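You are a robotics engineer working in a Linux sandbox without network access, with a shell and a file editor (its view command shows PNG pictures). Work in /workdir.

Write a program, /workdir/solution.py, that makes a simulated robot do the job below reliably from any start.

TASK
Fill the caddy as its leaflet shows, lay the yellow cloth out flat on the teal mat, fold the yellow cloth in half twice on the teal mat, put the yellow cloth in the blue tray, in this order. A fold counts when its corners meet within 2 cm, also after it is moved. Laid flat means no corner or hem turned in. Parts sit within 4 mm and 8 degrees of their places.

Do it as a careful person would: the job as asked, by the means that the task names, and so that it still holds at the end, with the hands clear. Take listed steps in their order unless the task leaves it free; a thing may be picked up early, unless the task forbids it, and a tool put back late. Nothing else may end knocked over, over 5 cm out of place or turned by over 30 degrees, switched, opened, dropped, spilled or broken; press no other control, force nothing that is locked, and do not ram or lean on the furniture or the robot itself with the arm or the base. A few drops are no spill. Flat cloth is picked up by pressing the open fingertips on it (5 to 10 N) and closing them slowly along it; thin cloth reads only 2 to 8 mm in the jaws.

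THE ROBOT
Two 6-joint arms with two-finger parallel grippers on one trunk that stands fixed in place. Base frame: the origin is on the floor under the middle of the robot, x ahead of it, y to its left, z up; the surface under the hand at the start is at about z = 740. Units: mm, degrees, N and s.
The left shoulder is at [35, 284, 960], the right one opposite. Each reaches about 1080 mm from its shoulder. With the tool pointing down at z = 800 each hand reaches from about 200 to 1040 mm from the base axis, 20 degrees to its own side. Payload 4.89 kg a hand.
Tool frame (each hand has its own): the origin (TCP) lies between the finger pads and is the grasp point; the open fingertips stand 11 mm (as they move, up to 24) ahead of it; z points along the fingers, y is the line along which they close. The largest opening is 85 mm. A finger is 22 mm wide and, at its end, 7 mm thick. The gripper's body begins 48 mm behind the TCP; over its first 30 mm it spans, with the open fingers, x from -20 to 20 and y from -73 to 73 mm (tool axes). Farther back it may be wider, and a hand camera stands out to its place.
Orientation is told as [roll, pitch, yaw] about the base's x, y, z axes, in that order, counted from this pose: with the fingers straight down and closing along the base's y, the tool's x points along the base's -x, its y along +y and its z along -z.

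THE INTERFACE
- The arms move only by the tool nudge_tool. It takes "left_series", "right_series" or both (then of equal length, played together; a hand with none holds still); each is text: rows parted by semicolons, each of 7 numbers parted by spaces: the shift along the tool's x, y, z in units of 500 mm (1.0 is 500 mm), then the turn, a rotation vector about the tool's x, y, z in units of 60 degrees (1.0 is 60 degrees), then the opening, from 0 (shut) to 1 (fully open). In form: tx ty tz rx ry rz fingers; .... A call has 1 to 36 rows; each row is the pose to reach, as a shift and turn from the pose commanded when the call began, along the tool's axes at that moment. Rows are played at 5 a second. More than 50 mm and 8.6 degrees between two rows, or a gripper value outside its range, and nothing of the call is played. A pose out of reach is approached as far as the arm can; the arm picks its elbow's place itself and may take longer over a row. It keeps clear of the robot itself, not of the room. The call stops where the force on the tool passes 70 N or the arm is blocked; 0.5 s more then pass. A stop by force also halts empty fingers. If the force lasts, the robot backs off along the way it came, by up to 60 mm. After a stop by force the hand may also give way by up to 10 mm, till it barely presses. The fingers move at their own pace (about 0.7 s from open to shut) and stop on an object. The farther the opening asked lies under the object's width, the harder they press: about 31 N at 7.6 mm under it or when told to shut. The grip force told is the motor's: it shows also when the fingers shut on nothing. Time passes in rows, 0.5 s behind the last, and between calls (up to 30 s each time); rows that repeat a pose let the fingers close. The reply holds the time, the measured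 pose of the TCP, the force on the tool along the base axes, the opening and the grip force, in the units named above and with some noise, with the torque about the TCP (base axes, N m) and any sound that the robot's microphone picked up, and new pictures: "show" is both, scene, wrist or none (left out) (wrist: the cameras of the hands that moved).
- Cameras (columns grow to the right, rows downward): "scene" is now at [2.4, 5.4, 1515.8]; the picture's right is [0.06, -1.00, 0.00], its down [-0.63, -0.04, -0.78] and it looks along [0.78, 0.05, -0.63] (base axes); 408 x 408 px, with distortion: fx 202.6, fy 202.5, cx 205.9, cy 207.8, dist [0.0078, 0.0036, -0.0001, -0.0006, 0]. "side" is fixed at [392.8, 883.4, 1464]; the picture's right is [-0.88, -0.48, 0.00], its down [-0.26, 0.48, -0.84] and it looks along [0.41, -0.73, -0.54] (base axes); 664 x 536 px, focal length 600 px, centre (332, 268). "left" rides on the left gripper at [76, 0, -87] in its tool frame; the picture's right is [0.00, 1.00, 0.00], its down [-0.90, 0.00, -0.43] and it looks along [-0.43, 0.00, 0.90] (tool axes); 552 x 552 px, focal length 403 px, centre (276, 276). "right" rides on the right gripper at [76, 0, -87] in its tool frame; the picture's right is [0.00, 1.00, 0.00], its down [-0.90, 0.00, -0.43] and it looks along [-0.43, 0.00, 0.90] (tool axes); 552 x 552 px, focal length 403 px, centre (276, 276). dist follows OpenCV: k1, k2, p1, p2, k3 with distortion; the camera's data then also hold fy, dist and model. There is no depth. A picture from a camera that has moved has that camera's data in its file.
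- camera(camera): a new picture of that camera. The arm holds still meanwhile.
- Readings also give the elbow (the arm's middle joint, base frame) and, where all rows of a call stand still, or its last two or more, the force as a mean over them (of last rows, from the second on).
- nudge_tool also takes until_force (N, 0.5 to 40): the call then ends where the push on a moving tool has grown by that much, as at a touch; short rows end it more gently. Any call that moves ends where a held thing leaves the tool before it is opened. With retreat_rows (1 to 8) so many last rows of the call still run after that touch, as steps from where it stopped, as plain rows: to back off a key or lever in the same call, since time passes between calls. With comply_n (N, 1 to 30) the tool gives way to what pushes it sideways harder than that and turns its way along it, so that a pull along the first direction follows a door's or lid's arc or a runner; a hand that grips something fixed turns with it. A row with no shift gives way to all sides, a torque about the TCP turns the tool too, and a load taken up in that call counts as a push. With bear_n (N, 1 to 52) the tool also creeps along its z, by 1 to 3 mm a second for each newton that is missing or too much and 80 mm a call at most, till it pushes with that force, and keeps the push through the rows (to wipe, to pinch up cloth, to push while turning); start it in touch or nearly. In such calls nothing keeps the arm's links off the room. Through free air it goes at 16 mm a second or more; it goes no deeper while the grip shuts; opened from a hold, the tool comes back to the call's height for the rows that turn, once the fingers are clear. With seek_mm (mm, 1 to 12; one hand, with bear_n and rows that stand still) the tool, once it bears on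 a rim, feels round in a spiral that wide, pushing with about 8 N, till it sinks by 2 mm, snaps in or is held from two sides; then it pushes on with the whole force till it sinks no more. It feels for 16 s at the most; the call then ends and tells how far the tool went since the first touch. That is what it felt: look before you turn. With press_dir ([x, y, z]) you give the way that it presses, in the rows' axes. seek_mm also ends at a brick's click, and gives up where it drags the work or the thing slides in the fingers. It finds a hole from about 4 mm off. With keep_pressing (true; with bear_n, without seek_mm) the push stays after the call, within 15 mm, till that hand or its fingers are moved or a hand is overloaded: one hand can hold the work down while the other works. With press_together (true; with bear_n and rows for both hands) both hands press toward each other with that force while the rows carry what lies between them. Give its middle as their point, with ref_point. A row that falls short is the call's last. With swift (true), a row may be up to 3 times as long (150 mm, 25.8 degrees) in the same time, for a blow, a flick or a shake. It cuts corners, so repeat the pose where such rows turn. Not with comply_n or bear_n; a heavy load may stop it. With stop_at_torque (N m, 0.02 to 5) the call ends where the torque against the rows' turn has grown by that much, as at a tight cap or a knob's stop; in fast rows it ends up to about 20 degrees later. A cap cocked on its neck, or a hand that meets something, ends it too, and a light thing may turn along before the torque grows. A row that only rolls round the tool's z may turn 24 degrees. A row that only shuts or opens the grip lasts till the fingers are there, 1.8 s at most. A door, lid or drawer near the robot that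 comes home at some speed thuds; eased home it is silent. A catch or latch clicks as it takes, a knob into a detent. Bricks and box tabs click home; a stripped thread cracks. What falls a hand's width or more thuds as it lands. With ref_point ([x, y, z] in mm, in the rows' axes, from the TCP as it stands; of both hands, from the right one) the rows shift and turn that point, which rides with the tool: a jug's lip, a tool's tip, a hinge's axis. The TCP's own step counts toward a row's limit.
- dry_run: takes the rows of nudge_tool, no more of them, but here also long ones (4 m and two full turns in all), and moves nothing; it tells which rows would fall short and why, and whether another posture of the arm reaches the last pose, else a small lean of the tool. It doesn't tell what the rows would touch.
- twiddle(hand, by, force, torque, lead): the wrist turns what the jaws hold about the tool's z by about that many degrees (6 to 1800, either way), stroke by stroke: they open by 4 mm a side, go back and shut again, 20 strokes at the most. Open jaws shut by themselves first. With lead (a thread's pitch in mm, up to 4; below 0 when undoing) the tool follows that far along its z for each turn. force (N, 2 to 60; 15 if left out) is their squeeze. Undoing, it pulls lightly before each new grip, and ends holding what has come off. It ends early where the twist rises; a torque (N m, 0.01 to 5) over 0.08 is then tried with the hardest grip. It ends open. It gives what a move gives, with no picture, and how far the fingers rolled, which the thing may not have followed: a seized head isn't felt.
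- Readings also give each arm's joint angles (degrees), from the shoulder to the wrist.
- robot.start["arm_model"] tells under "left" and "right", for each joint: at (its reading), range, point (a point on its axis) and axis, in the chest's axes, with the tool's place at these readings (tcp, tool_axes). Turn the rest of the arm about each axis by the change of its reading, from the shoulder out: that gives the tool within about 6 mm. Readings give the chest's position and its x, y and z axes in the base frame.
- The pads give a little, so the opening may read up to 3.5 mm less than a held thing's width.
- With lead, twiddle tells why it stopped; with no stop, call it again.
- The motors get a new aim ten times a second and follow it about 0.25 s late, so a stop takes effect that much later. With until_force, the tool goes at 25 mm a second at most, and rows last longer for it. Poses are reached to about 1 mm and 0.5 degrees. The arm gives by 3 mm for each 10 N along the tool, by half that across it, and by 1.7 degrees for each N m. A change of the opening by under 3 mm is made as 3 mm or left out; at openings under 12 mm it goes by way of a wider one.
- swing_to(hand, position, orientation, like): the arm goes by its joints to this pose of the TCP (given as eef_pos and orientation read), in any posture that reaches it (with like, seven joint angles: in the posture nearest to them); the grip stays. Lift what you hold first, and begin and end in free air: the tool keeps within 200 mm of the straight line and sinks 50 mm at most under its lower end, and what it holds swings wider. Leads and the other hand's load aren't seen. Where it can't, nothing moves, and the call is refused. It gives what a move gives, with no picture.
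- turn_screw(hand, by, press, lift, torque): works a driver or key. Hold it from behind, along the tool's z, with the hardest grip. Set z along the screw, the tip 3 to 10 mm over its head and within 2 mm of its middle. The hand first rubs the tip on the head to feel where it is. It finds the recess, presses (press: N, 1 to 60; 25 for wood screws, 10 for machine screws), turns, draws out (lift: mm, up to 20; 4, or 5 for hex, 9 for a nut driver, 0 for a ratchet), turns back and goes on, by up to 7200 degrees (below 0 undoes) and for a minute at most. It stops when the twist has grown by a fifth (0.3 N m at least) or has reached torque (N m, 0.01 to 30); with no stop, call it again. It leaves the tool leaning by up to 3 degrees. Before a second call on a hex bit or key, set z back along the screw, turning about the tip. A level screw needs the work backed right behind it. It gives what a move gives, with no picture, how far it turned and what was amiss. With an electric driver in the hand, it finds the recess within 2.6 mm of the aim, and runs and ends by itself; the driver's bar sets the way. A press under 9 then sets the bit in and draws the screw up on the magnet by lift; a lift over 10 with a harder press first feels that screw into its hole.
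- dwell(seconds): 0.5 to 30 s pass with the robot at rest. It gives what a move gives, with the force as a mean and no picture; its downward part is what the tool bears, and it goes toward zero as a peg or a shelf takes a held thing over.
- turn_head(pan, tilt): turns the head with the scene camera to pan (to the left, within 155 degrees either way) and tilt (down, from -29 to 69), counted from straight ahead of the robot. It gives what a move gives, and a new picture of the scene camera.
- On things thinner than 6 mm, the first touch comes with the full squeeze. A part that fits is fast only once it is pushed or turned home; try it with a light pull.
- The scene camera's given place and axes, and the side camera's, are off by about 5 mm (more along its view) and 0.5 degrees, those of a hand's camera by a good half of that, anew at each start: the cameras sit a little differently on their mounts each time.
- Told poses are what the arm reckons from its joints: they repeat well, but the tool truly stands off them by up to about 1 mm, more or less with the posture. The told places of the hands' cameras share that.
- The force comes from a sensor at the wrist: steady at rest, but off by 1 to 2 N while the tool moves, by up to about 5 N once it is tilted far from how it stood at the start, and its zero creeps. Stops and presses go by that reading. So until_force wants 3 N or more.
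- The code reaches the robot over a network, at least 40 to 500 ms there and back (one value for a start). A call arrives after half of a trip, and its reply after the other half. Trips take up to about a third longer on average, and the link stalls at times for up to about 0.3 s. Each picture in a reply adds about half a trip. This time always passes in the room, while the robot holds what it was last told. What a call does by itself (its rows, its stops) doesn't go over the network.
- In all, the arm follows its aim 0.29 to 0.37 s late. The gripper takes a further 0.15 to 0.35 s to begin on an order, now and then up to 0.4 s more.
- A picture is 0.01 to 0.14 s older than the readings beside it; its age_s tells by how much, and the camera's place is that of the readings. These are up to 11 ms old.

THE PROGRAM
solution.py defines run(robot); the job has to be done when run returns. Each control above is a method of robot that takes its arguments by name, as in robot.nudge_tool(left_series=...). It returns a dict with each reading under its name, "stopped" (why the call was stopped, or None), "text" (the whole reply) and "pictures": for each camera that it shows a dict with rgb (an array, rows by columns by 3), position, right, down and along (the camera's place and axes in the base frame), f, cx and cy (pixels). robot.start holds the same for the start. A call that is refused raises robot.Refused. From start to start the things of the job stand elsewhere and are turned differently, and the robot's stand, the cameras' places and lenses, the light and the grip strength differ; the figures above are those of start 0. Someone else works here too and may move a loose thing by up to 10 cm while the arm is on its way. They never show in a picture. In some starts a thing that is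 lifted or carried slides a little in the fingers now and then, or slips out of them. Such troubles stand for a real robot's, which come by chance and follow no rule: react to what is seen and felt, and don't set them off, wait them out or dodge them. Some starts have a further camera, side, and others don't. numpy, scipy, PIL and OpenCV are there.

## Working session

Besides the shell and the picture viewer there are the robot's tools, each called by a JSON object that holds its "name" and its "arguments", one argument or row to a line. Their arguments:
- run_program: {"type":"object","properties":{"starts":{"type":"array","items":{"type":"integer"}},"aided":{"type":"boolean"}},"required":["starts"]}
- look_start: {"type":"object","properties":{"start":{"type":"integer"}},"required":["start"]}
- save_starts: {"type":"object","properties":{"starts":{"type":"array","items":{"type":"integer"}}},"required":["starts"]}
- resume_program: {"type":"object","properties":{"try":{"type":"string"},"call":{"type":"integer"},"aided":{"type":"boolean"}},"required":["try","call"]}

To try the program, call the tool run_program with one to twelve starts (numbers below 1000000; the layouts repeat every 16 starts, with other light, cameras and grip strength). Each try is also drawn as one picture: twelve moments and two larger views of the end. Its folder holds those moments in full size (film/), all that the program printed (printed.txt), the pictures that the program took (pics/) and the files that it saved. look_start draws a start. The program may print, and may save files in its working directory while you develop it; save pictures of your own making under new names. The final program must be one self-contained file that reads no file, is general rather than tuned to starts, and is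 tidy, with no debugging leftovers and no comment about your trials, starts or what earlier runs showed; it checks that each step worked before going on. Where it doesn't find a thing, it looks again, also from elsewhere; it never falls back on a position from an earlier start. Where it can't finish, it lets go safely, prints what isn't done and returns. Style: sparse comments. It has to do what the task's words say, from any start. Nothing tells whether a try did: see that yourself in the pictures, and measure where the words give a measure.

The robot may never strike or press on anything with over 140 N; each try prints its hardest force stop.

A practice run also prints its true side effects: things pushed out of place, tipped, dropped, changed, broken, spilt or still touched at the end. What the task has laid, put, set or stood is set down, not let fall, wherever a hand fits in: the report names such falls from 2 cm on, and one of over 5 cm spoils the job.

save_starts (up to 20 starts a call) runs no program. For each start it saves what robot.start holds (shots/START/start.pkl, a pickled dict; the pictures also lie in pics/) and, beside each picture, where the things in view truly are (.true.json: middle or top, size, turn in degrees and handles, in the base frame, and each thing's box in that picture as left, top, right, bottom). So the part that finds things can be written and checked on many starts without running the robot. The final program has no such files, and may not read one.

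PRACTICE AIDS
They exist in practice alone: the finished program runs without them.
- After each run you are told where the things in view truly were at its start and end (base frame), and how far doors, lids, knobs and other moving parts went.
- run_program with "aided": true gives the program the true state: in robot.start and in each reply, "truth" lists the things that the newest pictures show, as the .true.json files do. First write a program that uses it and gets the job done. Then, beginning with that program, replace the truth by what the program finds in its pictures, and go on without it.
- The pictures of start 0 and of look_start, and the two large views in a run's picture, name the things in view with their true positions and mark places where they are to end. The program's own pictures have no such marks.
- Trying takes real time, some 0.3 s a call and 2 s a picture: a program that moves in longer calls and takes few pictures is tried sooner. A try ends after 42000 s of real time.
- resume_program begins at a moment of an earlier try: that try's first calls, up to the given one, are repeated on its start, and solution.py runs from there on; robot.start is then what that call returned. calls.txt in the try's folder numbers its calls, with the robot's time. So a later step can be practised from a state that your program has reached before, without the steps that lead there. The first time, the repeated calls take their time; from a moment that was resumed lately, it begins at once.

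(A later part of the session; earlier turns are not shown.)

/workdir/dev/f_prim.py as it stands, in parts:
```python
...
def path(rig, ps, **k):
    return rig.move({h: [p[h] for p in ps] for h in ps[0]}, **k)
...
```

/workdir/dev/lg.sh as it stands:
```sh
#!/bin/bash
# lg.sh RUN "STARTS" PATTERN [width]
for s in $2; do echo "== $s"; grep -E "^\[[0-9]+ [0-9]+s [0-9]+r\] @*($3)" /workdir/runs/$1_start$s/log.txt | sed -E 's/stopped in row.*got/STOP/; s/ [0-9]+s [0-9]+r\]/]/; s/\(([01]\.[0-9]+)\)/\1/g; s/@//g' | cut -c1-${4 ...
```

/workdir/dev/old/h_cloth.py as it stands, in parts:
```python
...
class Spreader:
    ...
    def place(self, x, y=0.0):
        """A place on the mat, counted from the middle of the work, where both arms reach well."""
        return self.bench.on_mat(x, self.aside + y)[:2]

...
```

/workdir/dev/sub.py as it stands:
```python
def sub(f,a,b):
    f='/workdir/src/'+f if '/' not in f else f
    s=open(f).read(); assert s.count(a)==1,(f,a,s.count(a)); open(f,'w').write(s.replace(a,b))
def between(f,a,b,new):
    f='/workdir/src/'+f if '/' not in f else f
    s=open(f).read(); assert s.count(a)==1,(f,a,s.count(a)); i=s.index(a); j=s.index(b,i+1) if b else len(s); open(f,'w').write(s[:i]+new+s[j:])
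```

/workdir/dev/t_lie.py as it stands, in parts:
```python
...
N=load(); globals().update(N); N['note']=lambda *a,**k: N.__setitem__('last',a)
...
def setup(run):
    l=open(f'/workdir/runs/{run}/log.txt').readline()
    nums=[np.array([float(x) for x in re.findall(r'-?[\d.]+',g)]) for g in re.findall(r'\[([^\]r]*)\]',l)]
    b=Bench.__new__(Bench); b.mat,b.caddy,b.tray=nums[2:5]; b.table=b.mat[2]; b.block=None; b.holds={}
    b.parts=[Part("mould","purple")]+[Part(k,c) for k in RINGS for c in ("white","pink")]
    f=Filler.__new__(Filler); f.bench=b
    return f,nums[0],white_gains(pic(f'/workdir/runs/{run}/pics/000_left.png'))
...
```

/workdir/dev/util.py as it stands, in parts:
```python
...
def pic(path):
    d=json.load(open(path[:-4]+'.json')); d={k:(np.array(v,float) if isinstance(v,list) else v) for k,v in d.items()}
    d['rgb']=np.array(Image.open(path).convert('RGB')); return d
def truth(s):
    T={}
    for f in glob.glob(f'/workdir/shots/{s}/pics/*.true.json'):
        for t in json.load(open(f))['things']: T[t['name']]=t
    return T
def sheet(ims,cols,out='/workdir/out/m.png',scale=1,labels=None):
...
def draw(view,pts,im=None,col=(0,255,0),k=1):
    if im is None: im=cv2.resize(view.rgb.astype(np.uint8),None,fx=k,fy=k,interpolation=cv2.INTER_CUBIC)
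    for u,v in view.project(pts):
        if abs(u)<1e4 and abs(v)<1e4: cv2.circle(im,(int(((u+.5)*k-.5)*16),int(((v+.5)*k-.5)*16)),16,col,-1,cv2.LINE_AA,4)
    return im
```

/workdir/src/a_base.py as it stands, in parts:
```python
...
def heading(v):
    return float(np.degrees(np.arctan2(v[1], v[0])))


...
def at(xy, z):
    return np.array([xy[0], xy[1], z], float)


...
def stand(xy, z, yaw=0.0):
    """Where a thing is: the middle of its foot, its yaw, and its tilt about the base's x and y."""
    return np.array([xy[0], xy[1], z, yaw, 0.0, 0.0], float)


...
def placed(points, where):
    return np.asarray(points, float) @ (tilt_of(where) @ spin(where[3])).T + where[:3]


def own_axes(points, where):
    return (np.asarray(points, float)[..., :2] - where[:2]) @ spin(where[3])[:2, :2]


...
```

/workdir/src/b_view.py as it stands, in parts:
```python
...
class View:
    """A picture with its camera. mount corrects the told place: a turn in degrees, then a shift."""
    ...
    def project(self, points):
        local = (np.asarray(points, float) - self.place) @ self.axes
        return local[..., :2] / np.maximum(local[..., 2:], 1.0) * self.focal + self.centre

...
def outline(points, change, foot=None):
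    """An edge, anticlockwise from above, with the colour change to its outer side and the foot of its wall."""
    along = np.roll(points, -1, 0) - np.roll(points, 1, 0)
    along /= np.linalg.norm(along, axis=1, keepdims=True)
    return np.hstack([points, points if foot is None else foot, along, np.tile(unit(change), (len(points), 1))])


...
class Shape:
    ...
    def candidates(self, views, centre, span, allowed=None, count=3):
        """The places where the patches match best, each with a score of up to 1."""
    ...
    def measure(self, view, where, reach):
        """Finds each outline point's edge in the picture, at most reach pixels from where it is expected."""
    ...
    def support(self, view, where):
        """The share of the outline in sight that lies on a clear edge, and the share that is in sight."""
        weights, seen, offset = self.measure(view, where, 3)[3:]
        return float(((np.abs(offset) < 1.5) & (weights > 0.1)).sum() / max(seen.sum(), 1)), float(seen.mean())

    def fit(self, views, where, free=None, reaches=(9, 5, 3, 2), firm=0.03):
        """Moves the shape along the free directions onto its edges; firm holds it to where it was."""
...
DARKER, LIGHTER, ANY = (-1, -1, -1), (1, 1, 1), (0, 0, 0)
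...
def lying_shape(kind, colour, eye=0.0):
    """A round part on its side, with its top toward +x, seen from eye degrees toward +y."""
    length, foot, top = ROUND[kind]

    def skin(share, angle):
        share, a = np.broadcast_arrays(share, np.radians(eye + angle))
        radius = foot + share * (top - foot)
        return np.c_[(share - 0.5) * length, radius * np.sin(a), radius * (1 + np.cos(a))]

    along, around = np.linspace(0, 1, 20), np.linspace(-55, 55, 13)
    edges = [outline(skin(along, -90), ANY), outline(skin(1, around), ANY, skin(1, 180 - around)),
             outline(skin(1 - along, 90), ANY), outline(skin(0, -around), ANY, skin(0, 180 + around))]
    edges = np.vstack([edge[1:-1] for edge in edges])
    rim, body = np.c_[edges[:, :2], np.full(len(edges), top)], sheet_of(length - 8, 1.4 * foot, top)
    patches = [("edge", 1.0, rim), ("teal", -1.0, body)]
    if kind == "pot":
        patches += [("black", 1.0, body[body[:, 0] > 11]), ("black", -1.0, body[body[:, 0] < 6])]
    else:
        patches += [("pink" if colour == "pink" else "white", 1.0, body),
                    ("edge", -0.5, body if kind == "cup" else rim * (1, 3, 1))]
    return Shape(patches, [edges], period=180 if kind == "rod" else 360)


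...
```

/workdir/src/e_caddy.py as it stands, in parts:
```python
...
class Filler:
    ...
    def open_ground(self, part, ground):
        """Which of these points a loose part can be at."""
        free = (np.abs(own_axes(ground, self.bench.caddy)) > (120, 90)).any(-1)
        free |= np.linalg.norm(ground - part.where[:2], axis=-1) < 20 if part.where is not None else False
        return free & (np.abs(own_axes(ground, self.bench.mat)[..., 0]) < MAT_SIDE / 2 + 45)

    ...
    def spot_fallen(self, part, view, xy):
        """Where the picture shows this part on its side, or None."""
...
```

{"name": "run_program", "arguments": {
  "starts": [0,5,7,10,13,2],
  "aided": true
}}

```text
start 0: the program ran to its end; ended at 526 s after 225 calls; force stops 0; side effects: pour rod pink is still touched; picture: runs/050_start0/film.png
truly, at the start (base frame, mm): pouring caddy middle [871.0, 415.0, 762.0], turned 125.0 degrees; three-well mould middle [823.0, -18.0, 750.0], turned 68.0 degrees; pink silicone cup middle [654.0, -118.0, 773.0], turned -98.0 degrees; pink mica pot middle [838.0, 134.0, 762.0], turned 105.0 degrees; pink stirring rod middle [633.0, 283.0, 800.0], turned 4.0 degrees; white silicone cup middle [962.0, 85.0, 773.0], turned 92.0 degrees; white mica pot middle [765.0, 91.0, 762.0], turned -23.0 degrees; white stirring rod middle [629.0, 339.0, 800.0], turned 4.0 degrees; yellow cloth middle [979.0, -329.0, 760.0], its own corners [[910.0, -360.0, 743.0], [994.0, -433.0, 750.0], [1000.0, -312.0, 784.0], [946.0, -191.0, 741.0]], 27% lying open; teal mat top [820.0, 0.0, 742.0], turned -90.0 degrees; pour tray top [730.0, -335.0, 744.0], turned -90.0 degrees; rod block middle [631.0, 311.0, 757.0], turned -86.0 degrees; blue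 tray middle [730.0, -335.0, 751.0], turned -90.0 degrees
truly, at the end (base frame, mm): pouring caddy middle [871.0, 415.0, 762.0], turned 125.0 degrees; three-well mould middle [911.0, 443.0, 760.0], turned 126.0 degrees; pink silicone cup middle [881.0, 327.0, 783.0], turned -141.0 degrees; pink mica pot middle [958.0, 372.0, 772.0], turned -52.0 degrees; pink stirring rod middle [861.0, 413.0, 956.0], turned 156.0 degrees; white silicone cup middle [792.0, 455.0, 783.0], turned -134.0 degrees; white mica pot middle [861.0, 513.0, 772.0], turned 56.0 degrees; white stirring rod middle [816.0, 406.0, 807.0], turned 14.0 degrees; yellow cloth middle [979.0, -329.0, 760.0], its own corners [[910.0, -360.0, 743.0], [994.0, -433.0, 750.0], [1000.0, -312.0, 784.0], [946.0, -191.0, 741.0]], 27% lying open; teal mat top [820.0, 0.0, 742.0], turned -90.0 degrees; pour tray top [730.0, -335.0, 744.0], turned -90.0 degrees; rod block middle [631.0, 311.0, 757.0], turned -86.0 degrees; blue tray middle [730.0, -335.0, 751.0], turned -90.0 degrees; caddy leaflet middle [1154.0, 305.0, 873.0], turned -89.0 degrees
  File "solution.py", line 1208, in put
    goal, yaw, to_seat = self.replan(hold)
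                         ~~~~~~~~~~~^^^^^^
  File "solution.py", line 1251, in replan
    raise Trouble(f"there is no place to set the {part.name} down")
<run_path>.Trouble: there is no place to set the pink rod down

start 5: the program ran to its end; ended at 478 s after 213 calls; force stops 0; side effects: none; picture: runs/050_start5/film.png
truly, at the start (base frame, mm): pouring caddy middle [894.0, 521.0, 762.0], turned 104.0 degrees; three-well mould middle [755.0, 160.0, 750.0], turned -10.0 degrees; pink silicone cup middle [707.0, 57.0, 773.0], turned -32.0 degrees; pink mica pot middle [969.0, 168.0, 762.0], turned 134.0 degrees; pink stirring rod middle [652.0, 350.0, 800.0], turned -8.0 degrees; white silicone cup middle [799.0, -57.0, 773.0], turned -155.0 degrees; white mica pot middle [705.0, 236.0, 762.0], turned 54.0 degrees; white stirring rod middle [660.0, 406.0, 800.0], turned -8.0 degrees; yellow cloth middle [975.0, -199.0, 758.0], its own corners [[913.0, -185.0, 741.0], [937.0, -309.0, 741.0], [969.0, -299.0, 741.0], [1067.0, -85.0, 741.0]], 31% lying open; teal mat top [820.0, 100.0, 742.0], turned -90.0 degrees; pour tray top [730.0, -235.0, 744.0], turned -90.0 degrees; rod block middle [656.0, 378.0, 757.0], turned -98.0 degrees; blue tray middle [730.0, -235.0, 751.0], turned -90.0 degrees
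truly, at the end (base frame, mm): pouring caddy middle [894.0, 521.0, 762.0], turned 104.0 degrees; three-well mould middle [939.0, 533.0, 760.0], turned 103.0 degrees; pink silicone cup middle [872.0, 436.0, 783.0], turned -140.0 degrees; pink mica pot middle [960.0, 450.0, 772.0], turned -82.0 degrees; pink stirring rod middle [729.0, 328.0, 746.0], turned 142.0 degrees; white silicone cup middle [834.0, 587.0, 783.0], turned 157.0 degrees; white mica pot middle [918.0, 616.0, 772.0], turned 66.0 degrees; white stirring rod middle [839.0, 533.0, 807.0], turned 6.0 degrees; yellow cloth middle [975.0, -199.0, 758.0], its own corners [[913.0, -185.0, 741.0], [937.0, -309.0, 741.0], [969.0, -299.0, 741.0], [1067.0, -85.0, 741.0]], 31% lying open; teal mat top [820.0, 100.0, 742.0], turned -90.0 degrees; pour tray top [730.0, -235.0, 744.0], turned -90.0 degrees; blue tray middle [730.0, -235.0, 751.0], turned -90.0 degrees; rod block middle [656.0, 378.0, 757.0], turned -98.0 degrees
in find
    part.where = bench.search(part.name, finder, first) if where is None else where
                 ~~~~~~~~~~~~^^^^^^^^^^^^^^^^^^^^^^^^^^
  File "solution.py", line 744, in search
    raise Trouble(f"the {name} is nowhere to be seen")
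<run_path>.Trouble: the pink rod is nowhere to be seen

start 7: the program ran to its end; ended at 384 s after 182 calls; force stops 0; side effects: none; picture: runs/050_start7/film.png
truly, at the start (base frame, mm): pouring caddy middle [879.0, 517.0, 762.0], turned 165.0 degrees; three-well mould middle [808.0, -54.0, 750.0], turned -15.0 degrees; pink silicone cup middle [690.0, 229.0, 773.0], turned 69.0 degrees; pink mica pot middle [920.0, 185.0, 762.0], turned 30.0 degrees; pink stirring rod middle [651.0, 403.0, 800.0], turned -15.0 degrees; white silicone cup middle [761.0, 112.0, 773.0], turned -66.0 degrees; white mica pot middle [865.0, 99.0, 762.0], turned 176.0 degrees; white stirring rod middle [665.0, 457.0, 800.0], turned -15.0 degrees; yellow cloth middle [971.0, -245.0, 762.0], its own corners [[905.0, -247.0, 753.0], [953.0, -346.0, 748.0], [910.0, -248.0, 756.0], [1039.0, -139.0, 741.0]], 21% lying open; teal mat top [820.0, 100.0, 742.0], turned -90.0 degrees; pour tray top [730.0, -235.0, 744.0], turned -90.0 degrees; blue tray middle [730.0, -235.0, 751.0], turned -90.0 degrees; rod block middle [658.0, 430.0, 757.0], turned -105.0 degrees
truly, at the end (base frame, mm): pouring caddy middle [879.0, 517.0, 762.0], turned 165.0 degrees; three-well mould middle [891.0, 562.0, 760.0], turned 165.0 degrees; pink silicone cup middle [944.0, 456.0, 783.0], turned -13.0 degrees; pink mica pot middle [973.0, 541.0, 772.0], turned -175.0 degrees; pink stirring rod middle [889.0, 463.0, 807.0], turned 90.0 degrees; white silicone cup middle [793.0, 496.0, 783.0], turned -101.0 degrees; white mica pot middle [807.0, 584.0, 772.0], turned -49.0 degrees; white stirring rod middle [843.0, 475.0, 807.0], turned 0.0 degrees; yellow cloth middle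 [971.0, -245.0, 762.0], its own corners [[905.0, -247.0, 753.0], [953.0, -346.0, 748.0], [910.0, -248.0, 756.0], [1039.0, -139.0, 741.0]], 21% lying open; teal mat top [820.0, 100.0, 742.0], turned -90.0 degrees; pour tray top [730.0, -235.0, 744.0], turned -90.0 degrees; rod block middle [658.0, 430.0, 757.0], turned -105.0 degrees; blue tray middle [730.0, -235.0, 751.0], turned -90.0 degrees

start 10: the program ran to its end; ended at 502 s after 192 calls; force stops 0; side effects: pour rod white is still touched; picture: runs/050_start10/film.png
truly, at the start (base frame, mm): pouring caddy middle [911.0, 379.0, 762.0], turned -98.0 degrees; three-well mould middle [624.0, -85.0, 750.0], turned -128.0 degrees; pink silicone cup middle [897.0, -70.0, 773.0], turned -158.0 degrees; pink mica pot middle [830.0, 149.0, 762.0], turned 12.0 degrees; pink stirring rod middle [684.0, 283.0, 800.0], turned 15.0 degrees; white silicone cup middle [740.0, -137.0, 773.0], turned -103.0 degrees; white mica pot middle [758.0, -47.0, 762.0], turned -63.0 degrees; white stirring rod middle [669.0, 338.0, 800.0], turned 15.0 degrees; yellow cloth middle [938.0, -380.0, 765.0], its own corners [[866.0, -401.0, 742.0], [942.0, -492.0, 746.0], [889.0, -453.0, 769.0], [926.0, -274.0, 741.0]], 21% lying open; teal mat top [820.0, 0.0, 742.0], turned -90.0 degrees; pour tray top [730.0, -335.0, 744.0], turned -90.0 degrees; rod block middle [676.0, 311.0, 757.0], turned -75.0 degrees; blue tray middle [730.0, -335.0, 751.0], turned -90.0 degrees
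truly, at the end (base frame, mm): pouring caddy middle [911.0, 379.0, 762.0], turned -98.0 degrees; three-well mould middle [866.0, 385.0, 760.0], turned -98.0 degrees; pink silicone cup middle [963.0, 450.0, 783.0], turned 70.0 degrees; pink mica pot middle [876.0, 470.0, 772.0], turned -20.0 degrees; pink stirring rod middle [684.0, 283.0, 800.0], turned 15.0 degrees; white silicone cup middle [943.0, 297.0, 783.0], turned 48.0 degrees; white mica pot middle [854.0, 300.0, 772.0], turned 167.0 degrees; white stirring rod middle [859.0, 374.0, 940.0], turned 19.0 degrees; yellow cloth middle [938.0, -380.0, 765.0], its own corners [[866.0, -401.0, 742.0], [942.0, -492.0, 746.0], [889.0, -453.0, 769.0], [926.0, -274.0, 741.0]], 21% lying open; teal mat top [820.0, 0.0, 742.0], turned -90.0 degrees; pour tray top [730.0, -335.0, 744.0], turned -90.0 degrees; caddy leaflet middle [1144.0, 343.0, 873.0], turned -90.0 degrees; rod block middle [676.0, 310.0, 757.0], turned -75.0 degrees; blue tray middle [730.0, -335.0, 751.0], turned -90.0 degrees
 File "solution.py", line 1208, in put
    goal, yaw, to_seat = self.replan(hold)
                         ~~~~~~~~~~~^^^^^^
  File "solution.py", line 1251, in replan
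    raise Trouble(f"there is no place to set the {part.name} down")
<run_path>.Trouble: there is no place to set the white rod down

start 13: the program ran to its end; ended at 379 s after 179 calls; force stops 0; side effects: none; picture: runs/050_start13/film.png
truly, at the start (base frame, mm): pouring caddy middle [886.0, 447.0, 762.0], turned -160.0 degrees; three-well mould middle [793.0, -15.0, 750.0], turned 20.0 degrees; pink silicone cup middle [831.0, 171.0, 773.0], turned 139.0 degrees; pink mica pot middle [658.0, 106.0, 762.0], turned -159.0 degrees; pink stirring rod middle [658.0, 333.0, 800.0], turned 21.0 degrees; white silicone cup middle [937.0, 131.0, 773.0], turned -99.0 degrees; white mica pot middle [703.0, 209.0, 762.0], turned -118.0 degrees; white stirring rod middle [637.0, 385.0, 800.0], turned 21.0 degrees; yellow cloth middle [985.0, -227.0, 764.0], its own corners [[918.0, -233.0, 741.0], [997.0, -319.0, 745.0], [968.0, -317.0, 741.0], [972.0, -110.0, 741.0]], 20% lying open; teal mat top [820.0, 100.0, 742.0], turned -90.0 degrees; pour tray top [730.0, -235.0, 744.0], turned -90.0 degrees; rod block middle [648.0, 359.0, 757.0], turned -69.0 degrees; blue tray middle [730.0, -235.0, 751.0], turned -90.0 degrees
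truly, at the end (base frame, mm): pouring caddy middle [886.0, 447.0, 762.0], turned -160.0 degrees; three-well mould middle [871.0, 492.0, 760.0], turned -160.0 degrees; pink silicone cup middle [973.0, 434.0, 783.0], turned 72.0 degrees; pink mica pot middle [951.0, 520.0, 772.0], turned -44.0 degrees; pink stirring rod middle [925.0, 408.0, 807.0], turned 63.0 degrees; white silicone cup middle [827.0, 382.0, 783.0], turned 61.0 degrees; white mica pot middle [789.0, 462.0, 772.0], turned 18.0 degrees; white stirring rod middle [881.0, 392.0, 807.0], turned 91.0 degrees; yellow cloth middle [985.0, -227.0, 764.0], its own corners [[918.0, -233.0, 741.0], [997.0, -319.0, 745.0], [968.0, -317.0, 741.0], [972.0, -110.0, 741.0]], 20% lying open; teal mat top [820.0, 100.0, 742.0], turned -90.0 degrees; pour tray top [730.0, -235.0, 744.0], turned -90.0 degrees; rod block middle [648.0, 359.0, 757.0], turned -69.0 degrees; blue tray middle [730.0, -235.0, 751.0], turned -90.0 degrees

start 2: the program ran to its end; ended at 352 s after 167 calls; force stops 0; side effects: none; picture: runs/050_start2/film.png
truly, at the start (base frame, mm): pouring caddy middle [872.0, 392.0, 762.0], turned -68.0 degrees; three-well mould middle [881.0, 78.0, 750.0], turned -19.0 degrees; pink silicone cup middle [729.0, 196.0, 773.0], turned -57.0 degrees; pink mica pot middle [854.0, -30.0, 762.0], turned -94.0 degrees; pink stirring rod middle [669.0, 284.0, 800.0], turned -21.0 degrees; white silicone cup middle [700.0, -109.0, 773.0], turned -5.0 degrees; white mica pot middle [870.0, 175.0, 762.0], turned -87.0 degrees; white stirring rod middle [689.0, 337.0, 800.0], turned -21.0 degrees; yellow cloth middle [958.0, -337.0, 766.0], its own corners [[901.0, -353.0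, 746.0], [967.0, -440.0, 749.0], [917.0, -349.0, 783.0], [956.0, -204.0, 741.0]], 22% lying open; teal mat top [820.0, 0.0, 742.0], turned -90.0 degrees; pour tray top [730.0, -335.0, 744.0], turned -90.0 degrees; rod block middle [679.0, 311.0, 757.0], turned -111.0 degrees; blue tray middle [730.0, -335.0, 751.0], turned -90.0 degrees
truly, at the end (base frame, mm): pouring caddy middle [872.0, 392.0, 762.0], turned -68.0 degrees; three-well mould middle [828.0, 375.0, 760.0], turned -68.0 degrees; pink silicone cup middle [882.0, 480.0, 783.0], turned -108.0 degrees; pink mica pot middle [796.0, 454.0, 772.0], turned 177.0 degrees; pink stirring rod middle [909.0, 432.0, 807.0], turned -129.0 degrees; white silicone cup middle [940.0, 335.0, 783.0], turned -74.0 degrees; white mica pot middle [860.0, 295.0, 772.0], turned 53.0 degrees; white stirring rod middle [927.0, 388.0, 807.0], turned -171.0 degrees; yellow cloth middle [958.0, -337.0, 766.0], its own corners [[901.0, -353.0, 746.0], [967.0, -440.0, 749.0], [917.0, -349.0, 783.0], [956.0, -204.0, 741.0]], 22% lying open; teal mat top [820.0, 0.0, 742.0], turned -90.0 degrees; pour tray top [730.0, -335.0, 744.0], turned -90.0 degrees; rod block middle [678.0, 311.0, 757.0], turned -111.0 degrees; blue tray middle [730.0, -335.0, 751.0], turned -90.0 degrees
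```

```bash
cd /workdir && bash dev/lg.sh 050 "0 5 7 10 13 2" 'DROPPED|found|truth|bring up|LOST' 130 | tr -d '\n' | sed 's/== /\n== /g; s/\[[0-9]*\] DROPPED/\n  DROP/g; s/| //g; s/LOST \[[^]]*\]//g' | cut -c1-420
```

```text
== 0
  DROP white pot [770.4 194.1] [49]  [51] found white pot False [754.6 161.1 741.7 0 ] [51] truth [754.0, 161.0, 762.0], 0, 71.0) 
  DROP pink pot [828.5 210.9] [73]  [75] found pink pot False [841.2 254 739.7 0 ] [75] truth [840.0, 254.0, 760.0], 0, 14.0) 
  DROP white cup [897.3 144.7] [97]  [99] found white cup False [921.1 123.3 741.7 0 ] [99] truth [920.0, 123.0, 773.0], 0, -120.0) 
  DROP pink cup [788.5 260 ] [121]  [123] found pink cup False [776.3 284.4 739.7 0 ] [123] truth [776.0, 284.0, 771.0], 0, -137.0) 
  DROP white rod [738.1 316.9] [145]  [151] found white rod True [756.4 273.6 739.7 112.4] [151] truth [756.0, 273.0, 745.0], 90, -158.0) [153] found white rod True [756.9 272.7 739.7 113 ] [153] truth [756.0, 273.0, 745.0], 90, -158.0) [153] bring up white rod left [739.7 313.2 765.2 113 -45 0 ] [817.2 406.2 751.7] 365.01 
  DROP pink rod [745.3 313.2] [174]  [178] found pink rod True [790.8 313.3 739.7 2.1] [178] truth [790.0, 313.0, 751.0], 83, 66.0) [180] found pink rod True [795 313.5 739.7 1.9] [180] truth [790.0, 313.0, 751.0], 83, 66.0) [184] found pink rod True [791.6 315.2 739.7 4.7] [184] truth [790.0, 313.0, 751.0], 83, 66.0) [184] bring up pink rod left [750.2 311.8 766.9 364.7 27 0 ] [845.7 366.9 751.7] 275.20 
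== 5
  DROP white pot [814.9 332.3] [49]  [51] found white pot False [792.1 368.4 741.4 0 ] [51] truth [793.0, 368.0, 760.0], 0, 2.0) 
  DROP pink pot [982.9 208.6] [73]  [75] found pink pot False [1023.9 187.8 741.4 0 ] [75] truth [1022.0, 188.0, 762.0], 4, -66.0) 
  DROP white cup [797 -1.5] [97]  [99] found white cup False [822.7 14.3 743.4 0 ] [99] truth [823.0, 14.0, 773.0], 0, 83.0) 
  DROP pink cup [785.1 275.6] [121]  [123] found pink cup False [791.2 305.4 741.4 0 ] [123] truth [791.0, 303.0, 772.0], 4, -114.0) 
  DROP white rod [724.9 535 ] [146]  [150] found white rod True [679.6 546.3 741.4 167.2] [150] truth [680.0, 546.0, 745.0], 90, 77.0) [152] found white rod True [679 546.4 741.4 166.7] [152] truth [680.0, 546.0, 745.0], 90, 77.0) [152] bring up white rod left [636.1 556.5 766.9 166.7 -45 0 ] [839.3 532.5 753.4] 373.97 
  DROP pink rod [757.1 360.8] [174]  [184] found pink rod True [729.3 326.3 741.4 48.2] [184] truth [729.0, 328.0, 746.0], 89, 142.0) 
== 7
  DROP white pot [855 357.3] [51]  [53] found white pot False [873 315.5 740.5 0 ] [53] truth [872.0, 315.0, 760.0], 0, -64.0) 
  DROP pink pot [919.1 278.6] [75]  [77] found pink pot False [946.5 250 742.5 0 ] [77] truth [946.0, 249.0, 762.0], 0, 170.0) 
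  DROP white cup [821.9 379.3] [99]  [103] found white cup False [806 406.3 740.5 0 ] [103] truth [805.0, 405.0, 771.0], 0, -107.0) 
  DROP pink cup [748.4 256 ] [125]  [127] found pink cup False [757.8 287.8 742.5 0 ] [127] truth [757.0, 287.0, 773.0], 0, -29.0) 
  DROP pink rod [751.5 374.3] [162]  [166] found pink rod True [737.8 417.2 740.5 106.7] [166] truth [738.0, 417.0, 745.0], 90, 18.0) [168] found pink rod True [739 418 740.5 106.8] [168] truth [738.0, 417.0, 745.0], 90, 18.0) [168] bring up pink rod left [751.8 375.8 766 286.8 -45 0 ] [889.8 463.2 752.5] 425.30 
== 10
  DROP white pot [798.2 -11.9] [49]  [51] found white pot False [788.5 -47.3 742.3 0 ] [51] truth [788.0, -48.0, 762.0], 0, 94.0) 
  DROP pink pot [786 155.5] [73]  [75] found pink pot False [802.9 203.5 740.3 0 ] [75] truth [802.0, 201.0, 762.0], 4, -83.0) 
  DROP white cup [777.3 -98.8] [97]  [99] found white cup False [764.8 -126.4 742.3 0 ] [99] truth [764.0, -126.0, 773.0], 0, -14.0) 
  DROP pink cup [898.3 33.2] [121]  [123] found pink cup False [918.4 7.4 742.3 0 ] [123] truth [917.0, 7.0, 773.0], 0, 12.0) 
  DROP white rod [728.7 434.9] [145]  [149] found white rod True [745.5 390.7 740.3 111 ] [149] truth [745.0, 390.0, 745.0], 90, -160.0) [151] found white rod True [745.9 390.5 740.3 110.7] [151] truth [745.0, 390.0, 745.0], 90, -160.0) [151] bring up white rod left [730.4 431.7 765.8 110.7 -45 0 ] [959 349.5 752.3] 432.53 
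== 13
  DROP white pot [790.7 250.2] [51]  [53] found white pot False [788.7 210.8 742.5 0 ] [53] truth [789.0, 211.0, 762.0], 0, -21.0) 
  DROP pink pot [709.5 180.1] [75]  [77] found pink pot False [695.8 138.8 742.5 0 ] [77] truth [696.0, 139.0, 762.0], 0, -74.0) 
  DROP white cup [980.7 180.5] [99]  [101] found white cup False [995.9 156 742.5 0 ] [101] truth [997.0, 156.0, 773.0], 0, 42.0) 
  DROP pink cup [867.7 249.5] [123]  [125] found pink cup False [866.8 281.3 742.5 0 ] [125] truth [867.0, 281.0, 773.0], 0, 63.0) 
  DROP pink rod [757.5 281 ] [160]  [164] found pink rod True [798.1 259.4 742.5 152.5] [164] truth [799.0, 259.0, 747.0], 90, 63.0) [166] found pink rod True [799 259.5 742.5 152.5] [166] truth [799.0, 259.0, 747.0], 90, 63.0) [166] bring up pink rod left [759.9 279.9 768 152.5 -45 0 ] [925.6 408.3 752.5] 449.35 
== 2
  DROP white pot [920.6 226.1] [49]  [55] found white pot False [967.1 198.2 742.9 0 ] [55] truth [967.0, 196.0, 762.0], 5, 72.0) 
  DROP pink pot [830.8 132.6] [77]  [79] found pink pot False [834.5 170.9 742.9 0 ] [79] truth [834.0, 170.0, 762.0], 0, -155.0) 
  DROP white cup [782.7 54.5] [101]  [103] found white cup False [784.8 87.3 742.9 0 ] [103] truth [785.0, 87.0, 773.0], 0, -56.0) 
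  DROP pink cup [756.2 223.9] [125]  [127] found pink cup False [729.7 247.8 740.9 0 ] [127] truth [730.0, 247.0, 771.0], 0, -100.0) 
```

```bash
cd /workdir && for s in 0 10 5; do echo == $s; grep -v '^ ' runs/050_start$s/log.txt | awk '/DROPPED .* rod/{p=1} p' | sed -E 's/ [0-9]+s [0-9]+r\]/]/; s/stopped in row.*got/STOP/' | cut -c1-130 | head -42; done
```

```text
== 0
[145] DROPPED white rod [738.1 316.9] | 
[145] LOST [733 327.3 798.9 -67.7 10.9 4.6] | 
[149] fallen (0.0, None) | 
[151] fallen ((1.39), [756.4, 273.6, 739.7, 112.4, 0 , 0 ]) | 
[151] found white rod True [756.4 273.6 739.7 112.4] | 
[151] truth [756.0, 273.0, 745.0], 90, -158.0) | 
[153] fallen ((1.33), [756.9, 272.7, 739.7, 113 , 0 , 0 ]) | 
[153] found white rod True [756.9 272.7 739.7 113 ] | 
[153] truth [756.0, 273.0, 745.0], 90, -158.0) | 
[153] bring up white rod left [739.7 313.2 765.2 113 -45 0 ] [817.2 406.2 751.7] 365.01 | 
[157] gripped 8.8 24.0 None | 
[158] lifted 8.8 23.4 None | 
[160] carried 8.8 23.6 | 
[160] hold 1.0 [0.1 1.5 3 0 0.9 0 ] | 
[160] caddy [0.4 0.2 0 0.1] [0.9 1 ] | 
[162] down [-0 -0.2 1.6] [0.2 1.3 0.6] | 
[165] confirm 1.0 | 
[165] bring pink rod left True 0 0 365 [633.3 283.4 744.7 0 ] | 
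[167] seen [-0.1 -0.2 0 0 ] | 
[170] gripped 8.8 23.3 None | 
[171] lifted 8.8 23.7 None | 
[174] DROPPED pink rod [745.3 313.2] | 
[174] LOST [733.9 313.2 798.7 1.9 -0.6 12.2] | 
[178] fallen ((1.15), [790.8, 313.3, 739.7, 2.1, 0 , 0 ]) | 
[178] found pink rod True [790.8 313.3 739.7 2.1] | 
[178] truth [790.0, 313.0, 751.0], 83, 66.0) | 
[180] fallen ((1.15), [795 , 313.5, 739.7, 1.9, 0 , 0 ]) | 
[180] found pink rod True [795 313.5 739.7 1.9] | 
[180] truth [790.0, 313.0, 751.0], 83, 66.0) | 
[182] fallen (0.0, None) | 
[184] fallen ((1.22), [791.6, 315.2, 739.7, 4.7, 0 , 0 ]) | 
[184] found pink rod True [791.6 315.2 739.7 4.7] | 
[184] truth [790.0, 313.0, 751.0], 83, 66.0) | 
[184] bring up pink rod left [750.2 311.8 766.9 364.7 27 0 ] [845.7 366.9 751.7] 275.20 | 
[188] gripped 8.8 23.8 None | 
[189] lifted 8.8 23.5 None | 
[191] carried 8.8 22.8 | 
[191] caddy [-1.2 0.7 0 -0.1] [0 0.4] | 
[191] CADDY MOVED | 
[195] carried 8.8 23.5 | 
[195] caddy [0.1 0.7 0 -0.1] [0 0.4] | 
[195] CADDY MOVED | 
== 10
[145] DROPPED white rod [728.7 434.9] | 
[145] LOST [725.7 439.5 798.1 -70.6 10.9 4.5] | 
[149] fallen ((1.19), [745.5, 390.7, 740.3, 111 , 0 , 0 ]) | 
[149] found white rod True [745.5 390.7 740.3 111 ] | 
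[149] truth [745.0, 390.0, 745.0], 90, -160.0) | 
[151] fallen ((1.24), [745.9, 390.5, 740.3, 110.7, 0 , 0 ]) | 
[151] found white rod True [745.9 390.5 740.3 110.7] | 
[151] truth [745.0, 390.0, 745.0], 90, -160.0) | 
[151] bring up white rod left [730.4 431.7 765.8 110.7 -45 0 ] [959 349.5 752.3] 432.53 | 
[155] gripped 8.8 12.8 None | 
[156] lifted 8.8 12.9 None | 
[158] carried 8.8 13.3 | 
[158] hold 0.93 [-0 0.9 1.7 0 0.2 0.5] | 
[158] caddy [-0.2 0.7 0 0.1] [0.4 1 ] | 
[158] CADDY MOVED | 
[162] carried 8.8 12.6 | 
[162] hold 0.97 [-0.2 -0.3 0 0 0 0 ] | 
[162] caddy [0.3 0.3 0 0.1] [0.3 1 ] | 
[162] CADDY MOVED | 
[166] carried 8.8 13.0 | 
[166] hold 0.97 [1 0.1 0 0 0 0 ] | 
[166] caddy [-0.1 1 0 0.1] [0.3 1 ] | 
[166] CADDY MOVED | 
[170] carried 8.8 13.1 | 
[170] hold 0.97 [-0.3 -0.3 0 0 0 0 ] | 
[170] caddy [0.3 0.5 0 0.1] [0.2 1 ] | 
[170] CADDY MOVED | 
[174] carried 8.8 12.7 | 
[174] hold 0.97 [-0.8 0.3 0 0 0 0 ] | 
[174] caddy [0.3 0.6 0 0.1] [0.3 1 ] | 
[174] CADDY MOVED | 
[178] carried 8.8 12.6 | 
[178] hold 0.97 [0.9 0.3 0 0 0 0 ] | 
[178] caddy [0 1.1 0 0.2] [0.3 1 ] | 
[178] CADDY MOVED | 
[182] carried 8.8 12.5 | 
[182] hold 0.93 [0.1 -0.6 2 0 -0.1 -0.3] | 
[182] caddy [0 0.7 0 0.1] [0.3 1 ] | 
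[182] CADDY MOVED | 
[186] carried 8.8 13.1 | 
[186] hold 0.97 [1 -0.1 0 0 0 0 ] | 
[186] caddy [0.4 1.1 0 0.1] [0.2 1 ] | 
== 5
[146] DROPPED white rod [724.9 535 ] | 
[146] LOST [734.9 532.3 800.4 169 -2.1 -11.9] | 
[150] fallen ((1.38), [679.6, 546.3, 741.4, 167.2, 0 , 0 ]) | 
[150] found white rod True [679.6 546.3 741.4 167.2] | 
[150] truth [680.0, 546.0, 745.0], 90, 77.0) | 
[152] fallen ((1.36), [679 , 546.4, 741.4, 166.7, 0 , 0 ]) | 
[152] found white rod True [679 546.4 741.4 166.7] | 
[152] truth [680.0, 546.0, 745.0], 90, 77.0) | 
[152] bring up white rod left [636.1 556.5 766.9 166.7 -45 0 ] [839.3 532.5 753.4] 373.97 | 
[156] gripped 8.8 22.4 None | 
[157] lifted 8.8 21.9 None | 
[160] carried 8.8 22.0 | 
[160] hold 1.0 [0.2 0.7 0 0 0 0 ] | 
[160] caddy [-1 0 0 0.1] [1 1] | 
[162] down [0.4 0.2 0.3] [0.5 -1.6 2.5] | 
[165] confirm 1.0 | 
[165] bring pink rod left True 0 10 374 [651.3 350.7 746.4 0 ] | 
[167] seen [-0.1 -0.5 0 0 ] | 
[170] gripped 8.8 22.5 None | 
[171] lifted 8.8 22.7 None | 
[174] DROPPED pink rod [757.1 360.8] | 
[174] LOST [763.8 369.9 799 -129.5 9.1 -7.2] | 
[178] fallen (0.0, None) | 
[180] fallen (0.0, None) | 
[182] fallen (0.0, None) | 
[184] fallen ((1.16), [729.3, 326.3, 741.4, 48.2, 0 , 0 ]) | 
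[184] found pink rod True [729.3 326.3 741.4 48.2] | 
[184] truth [729.0, 328.0, 746.0], 89, 142.0) | 
[186] fallen (0.0, None) | 
[188] fallen (0.0, None) | 
[190] fallen (0.0, None) | 
[192] fallen (0.0, None) | 
[194] fallen (0.0, None) | 
[196] fallen (0.0, None) | 
[198] fallen (0.0, None) | 
[200] fallen (0.0, None) | 
[202] fallen (0.0, None) | 
[204] fallen (0.0, None) | 
[206] fallen (0.0, None) | 
[208] fallen (0.0, None) | 
[211] fallen (0.0, None) | 
[213] fallen (0.0, None) | 
```

```bash
cd /workdir && python3 - <<'E'
import sys; sys.path.insert(0,'dev')
from util import *
a=sorted(glob.glob('runs/050_start5/pics/*_left.png')); print([x[-12:-9] for x in a][-22:])
n=[r['n'] for r in map(json.loads,open('runs/050_start5/truth.jsonl')) if r['name']=='camera' and 'left' in r['cam']]; print(n[-22:])
k=len(n)-n.index(178)
sheet([a[-k],a[-k+3],a[-k+4],a[-k+5]],2,scale=.9)
E
```

```text
['183', '185', '195', '200', '202', '212', '214', '217', '219', '221', '223', '225', '227', '230', '232', '234', '236', '238', '240', '243', '245', '247']
[150, 152, 160, 165, 167, 176, 178, 180, 182, 184, 186, 188, 190, 192, 194, 196, 198, 200, 202, 204, 206, 208]
```

View /workdir/out/m.png

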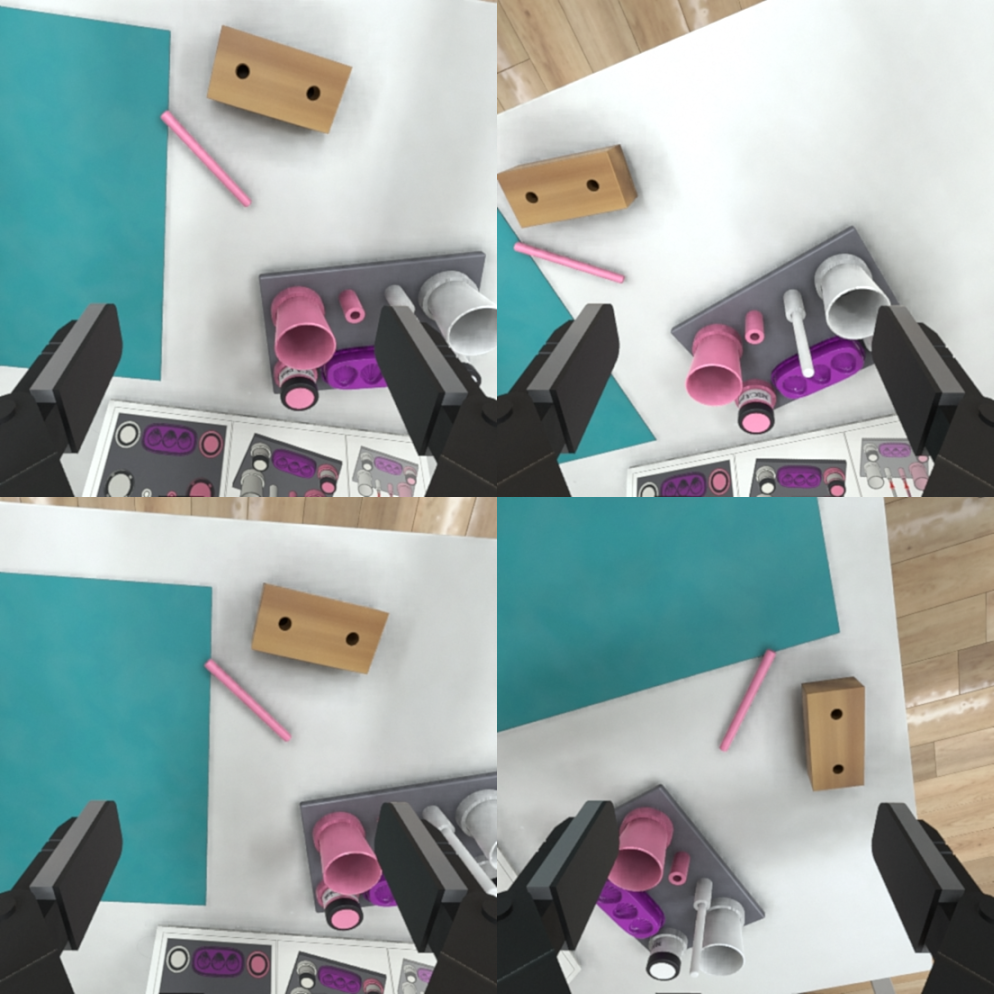

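```bash
cd /workdir && cat > dev/t_lie2.py <<'E'
from t_lie import *
f,m,g=setup('050_start5'); ims=[]
for k in ('214','223','225'):
    v=View(pic(f'/workdir/runs/050_start5/pics/{k}_left.png'),g,m,85); p=f.bench.parts[6]
    c=list(lying_shape('rod','pink').candidates([v],at((730,330),741),220,lambda g:f.open_ground(p,g))); print(k,[(w[:4],round(float(s),2)) for w,s in c])
    w=stand((729,328),741.4,50); sh=lying_shape('rod','pink',heading([v.place[2]-746,own_axes(v.place,w)[1]])); w=sh.fit([v],w,reaches=(12,7,4,2)); print(w,sh.support(v,w)); print(sh.measure(v,w,3)[5])
    im=draw(v,placed(sh.top,w),cv2.resize(v.rgb.clip(0,255).astype(np.uint8),None,fx=3,fy=3,interpolation=cv2.INTER_CUBIC),k=3); u,vv=(v.project(w[:3])*3).astype(int); ims.append(im[max(vv-200,0):vv+200,max(u-200,0):u+200])
sheet(ims,3)
E
cd dev && python3 t_lie2.py
```

```text
214 [(array([728., 328., 741.,  50.]), 0.79), (array([736., 338., 741.,  50.]), 0.67), (array([744., 348., 741.,  50.]), 0.61)]
[729.3 327.  741.4  48.8   0.    0. ] (0.6896551724137931, 1.0)
[-2.2  0.2 -3.2 -2.  -2.1 -2.2 -2.2 -2.1  2.7 -3.2  3.1 -3.2  2.9  3.2 -3.2  3.1 -3.2 -2.  -1.9 -1.5 -1.2 -0.7 -0.2 -0.3 -0.1 -0.5 -0.9 -1.1 -0.9 -0.3  0.1  0.1  0.4 -0.  -0.2 -0.1 -0.1  0.5 -0.3
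  0.1 -0.1 -0.4 -0.3 -0.4 -0.1  0.4  1.2 -0.1 -0.1 -0.1 -0.  -0.2  0.  -0.1 -0.2 -0.3 -0.5 -0.9]
223 [(array([726., 328., 741.,  50.]), 0.78), (array([736., 338., 741.,  50.]), 0.69), (array([744., 348., 741.,  50.]), 0.59)]
[729.5 327.9 741.4  48.    0.    0. ] (0.6206896551724138, 1.0)
[-0.5 -1.7 -2.  -3.2 -3.1 -2.1 -1.7 -3.2 -3.2 -3.2 -3.2 -3.2 -3.2 -3.2 -3.2  2.9  3.1 -2.2 -2.5 -2.4 -2.1 -1.7 -1.4 -1.6 -1.  -0.7 -0.9 -0.9 -0.7  0.2  0.2 -0.2  0.1 -0.3  0.9  0.1  0.4 -0.3  0.5
 -0.2 -0.8  0.2 -0.4  0.1 -0.3 -0.2 -0.1  0.1 -0.1 -0.5 -0.5 -0.6 -0.5 -0.2 -0.3 -0.1  0.   0.4]
225 [(array([730., 330., 741.,  45.]), 0.78), (array([722., 320., 741.,  45.]), 0.64), (array([740., 340., 741.,  45.]), 0.64)]
[727.8 330.3 741.4  50.2   0.    0. ] (0.5172413793103449, 1.0)
[-0.4 -2.8 -2.4 -2.4 -1.9 -1.9 -1.6 -1.4 -1.2 -0.7 -0.5 -0.6 -0.6 -0.  -0.4  0.2  0.8  0.4 -1.5 -1.7 -1.6 -2.  -2.4 -2.6 -2.9 -3.1  2.   1.9 -0.2 -3.2 -3.1 -2.7 -2.9 -2.6 -2.2 -2.4 -2.4 -1.8 -1.8
 -1.6 -1.5 -1.2 -1.2 -1.2 -1.  -0.1 -0.1  0.1 -0.  -0.4 -0.2 -0.4 -0.3 -0.1 -0.2  0.1  0.1  0.6]
```

View /workdir/out/m.png

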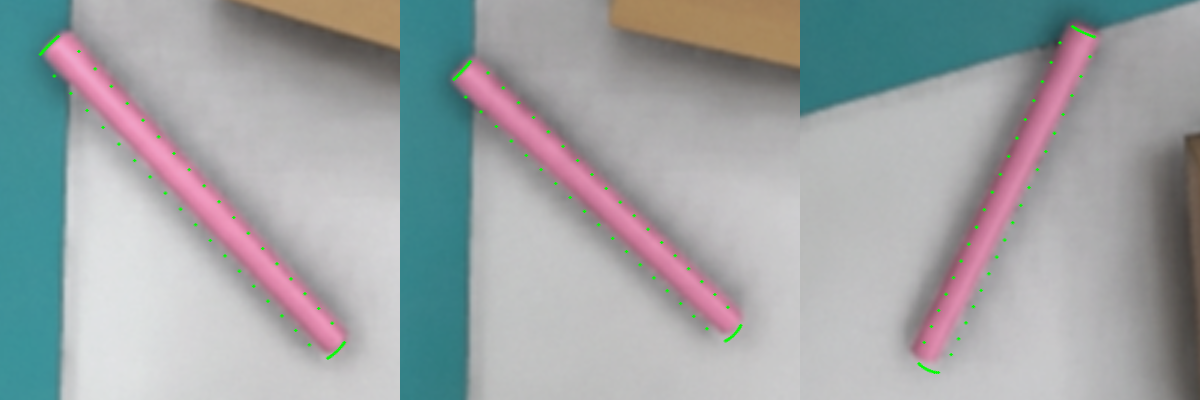

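```bash
cd /workdir && python3 - <<'E'
import json
for s in (0,5,7,13):
    last={}
    for r in map(json.loads,open(f'runs/050_start{s}/truth.jsonl')):
        for t in r.get('truth',[]):
            if 'stirring' in t['name']: last.setdefault(t['name'][:4],[]).append((t['tilt']))
    print(s,{k:[x for i,x in enumerate(v) if i==0 or x!=v[i-1]] for k,v in last.items()})
E
PYTHONPATH=dev python3 - <<'E'
from sub import *
f='src/b_view.py'
sub(f,'''    edges = [outline(skin(along, -90), ANY), outline(skin(1, around), ANY, skin(1, 180 - around)),
             outline(skin(1 - along, 90), ANY), outline(skin(0, -around), ANY, skin(0, 180 + around))]
''','''    change = ANY if kind == "pot" else (-1, 1, 0) if colour == "pink" else DARKER
    edges = [outline(skin(along, -90), change), outline(skin(1, around), change, skin(1, 180 - around)),
             outline(skin(1 - along, 90), change), outline(skin(0, -around), change, skin(0, 180 + around))]
''')
E
cat > dev/t_lie3.py <<'E'
from t_lie import *
ims=[]; lab=[]
for run in sys.argv[1:]:
    f,m,g=setup(run); a=sorted(glob.glob(f'/workdir/runs/{run}/pics/*_left.png'))[1:]
    R=[r for r in map(json.loads,open(f'/workdir/runs/{run}/truth.jsonl')) if r['name']=='camera' and 'left' in r['cam']]
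    cnt={}
    for path,r in zip(a,R):
        for t in r.get('truth',[]):
            if t.get('tilt',0)>70 and t['tilt']<110 and t['centre'][2]<775 and r['cam']['left'][2]>1000 and any(k in t['name'] for k in ('stirring','cup','pot')):
                cnt[t['name']]=cnt.get(t['name'],0)+1
                if cnt[t['name']]>4: continue
                p=next(p for p in f.bench.parts if t['name'].startswith(p.colour) and p.kind in t['name']); v=View(pic(path),g,m,85)
                px=v.project(np.array(t['centre']))
                if min(px)<60 or px[0]>490 or px[1]>380: continue
                w=f.spot_fallen(p,v,np.array(t['centre'][:2])+20)
                print(run[-7:],r['n'],p.name,t['tilt'],None if w is None else (w[:2]-t['centre'][:2],round(w[3])),round(N['last'][1][0],2))
                sh=lying_shape(p.kind,p.colour,0 if w is None else heading([v.place[2]-746,own_axes(v.place,w)[1]]))
                im=cv2.resize(v.rgb.clip(0,255).astype(np.uint8),None,fx=2,fy=2,interpolation=cv2.INTER_CUBIC)
                if w is not None: draw(v,placed(sh.top,w),im,k=2)
                u,vv=(px*2).astype(int); ims.append(im[max(vv-120,0):vv+120,max(u-120,0):u+120]); lab.append(r['n'])
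sheet(ims,6,scale=.85,labels=lab)
E
cd dev; python3 t_lie3.py 050_start0 050_start5 050_start7 050_start10 050_start13; cp ../out/m.png ../out/m2.png; python3 t_lie.py
```

```text
0 {'pink': [0, 83, 173, 110, 173, 110, 173, 110, 174, 110, 173, 111, 173, 111, 174, 111, 174, 111, 174, 111], 'whit': [0, 90, 179, 180]}
5 {'pink': [0, 89], 'whit': [0, 90, 0]}
7 {'pink': [0, 90, 178, 180], 'whit': [0]}
13 {'pink': [0, 90, 180], 'whit': [0, 1, 0]}
_start0 147 white rod 90 None 0.0
_start0 149 white rod 90 (array([ 0.9, -0.9]), 113) 1.18
_start0 151 white rod 90 (array([0.6, 0.5]), 112) 1.39
_start0 153 white rod 90 (array([ 0.9, -0.6]), 113) 1.32
_start0 176 pink rod 83 (array([10.9,  0.6]), 2) 1.2
_start0 178 pink rod 83 (array([1.7, 0.1]), 2) 1.21
_start0 180 pink rod 83 (array([0.9, 0.1]), 2) 1.18
_start0 182 pink rod 83 (array([1.1, 0.3]), 2) 1.18
_start5 148 white rod 90 None 0.0
_start5 150 white rod 90 (array([-0.4,  0.1]), 167) 1.39
_start5 152 white rod 90 (array([-1. ,  0.3]), 167) 1.36
_start5 176 pink rod 89 (array([-1., -0.]), 49) 1.39
_start5 178 pink rod 89 (array([-1.1,  0. ]), 49) 1.4
_start5 180 pink rod 89 (array([-1.4,  0.4]), 48) 1.4
_start5 182 pink rod 89 (array([-0.9, -0.2]), 49) 1.4
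_start7 164 pink rod 90 (array([-0.1,  0.4]), 108) 1.4
_start7 166 pink rod 90 (array([0.3, 0.2]), 108) 1.4
_start7 168 pink rod 90 (array([0.2, 0.5]), 108) 1.4
start10 147 white rod 90 None 0.0
start10 149 white rod 90 None 0.0
start10 151 white rod 90 (array([1.1, 0.5]), 110) 1.19
start13 162 pink rod 90 None 0.0
start13 164 pink rod 90 (array([-1. ,  0.6]), 153) 1.41
start13 166 pink rod 90 (array([-0.5,  0.9]), 153) 1.42
047_start37 115 [0.86, 0.62, 0.55] [747.8  69.1 742.3 276.4   0.    0. ] 0.9 1.4
047_start37 117 [0.88, 0.83, 0.73] [747.2  69.3 742.3 276.6   0.    0. ] 0.9 1.25
047_start37 122 [0.8, 0.79, 0.61] [747.1  69.6 742.3 276.    0.    0. ] 0.9 1.21
047_start37 124 [0.31, 0.3, 0.3] None 0.7 0.0
047_start41 147 [0.85, 0.81, 0.68] [863.2 244.2 742.9  57.1   0.    0. ] 0.9 1.24
047_start41 149 [0.96, 0.84, 0.6] [864.5 244.1 742.9  56.9   0.    0. ] 0.9 1.29
047_start41 151 [0.81, 0.64, 0.56] None 0.9 0.0
047_start41 153 [0.9, 0.78, 0.73] [864.9 244.7 742.9  56.    0.    0. ] 0.9 1.44
```

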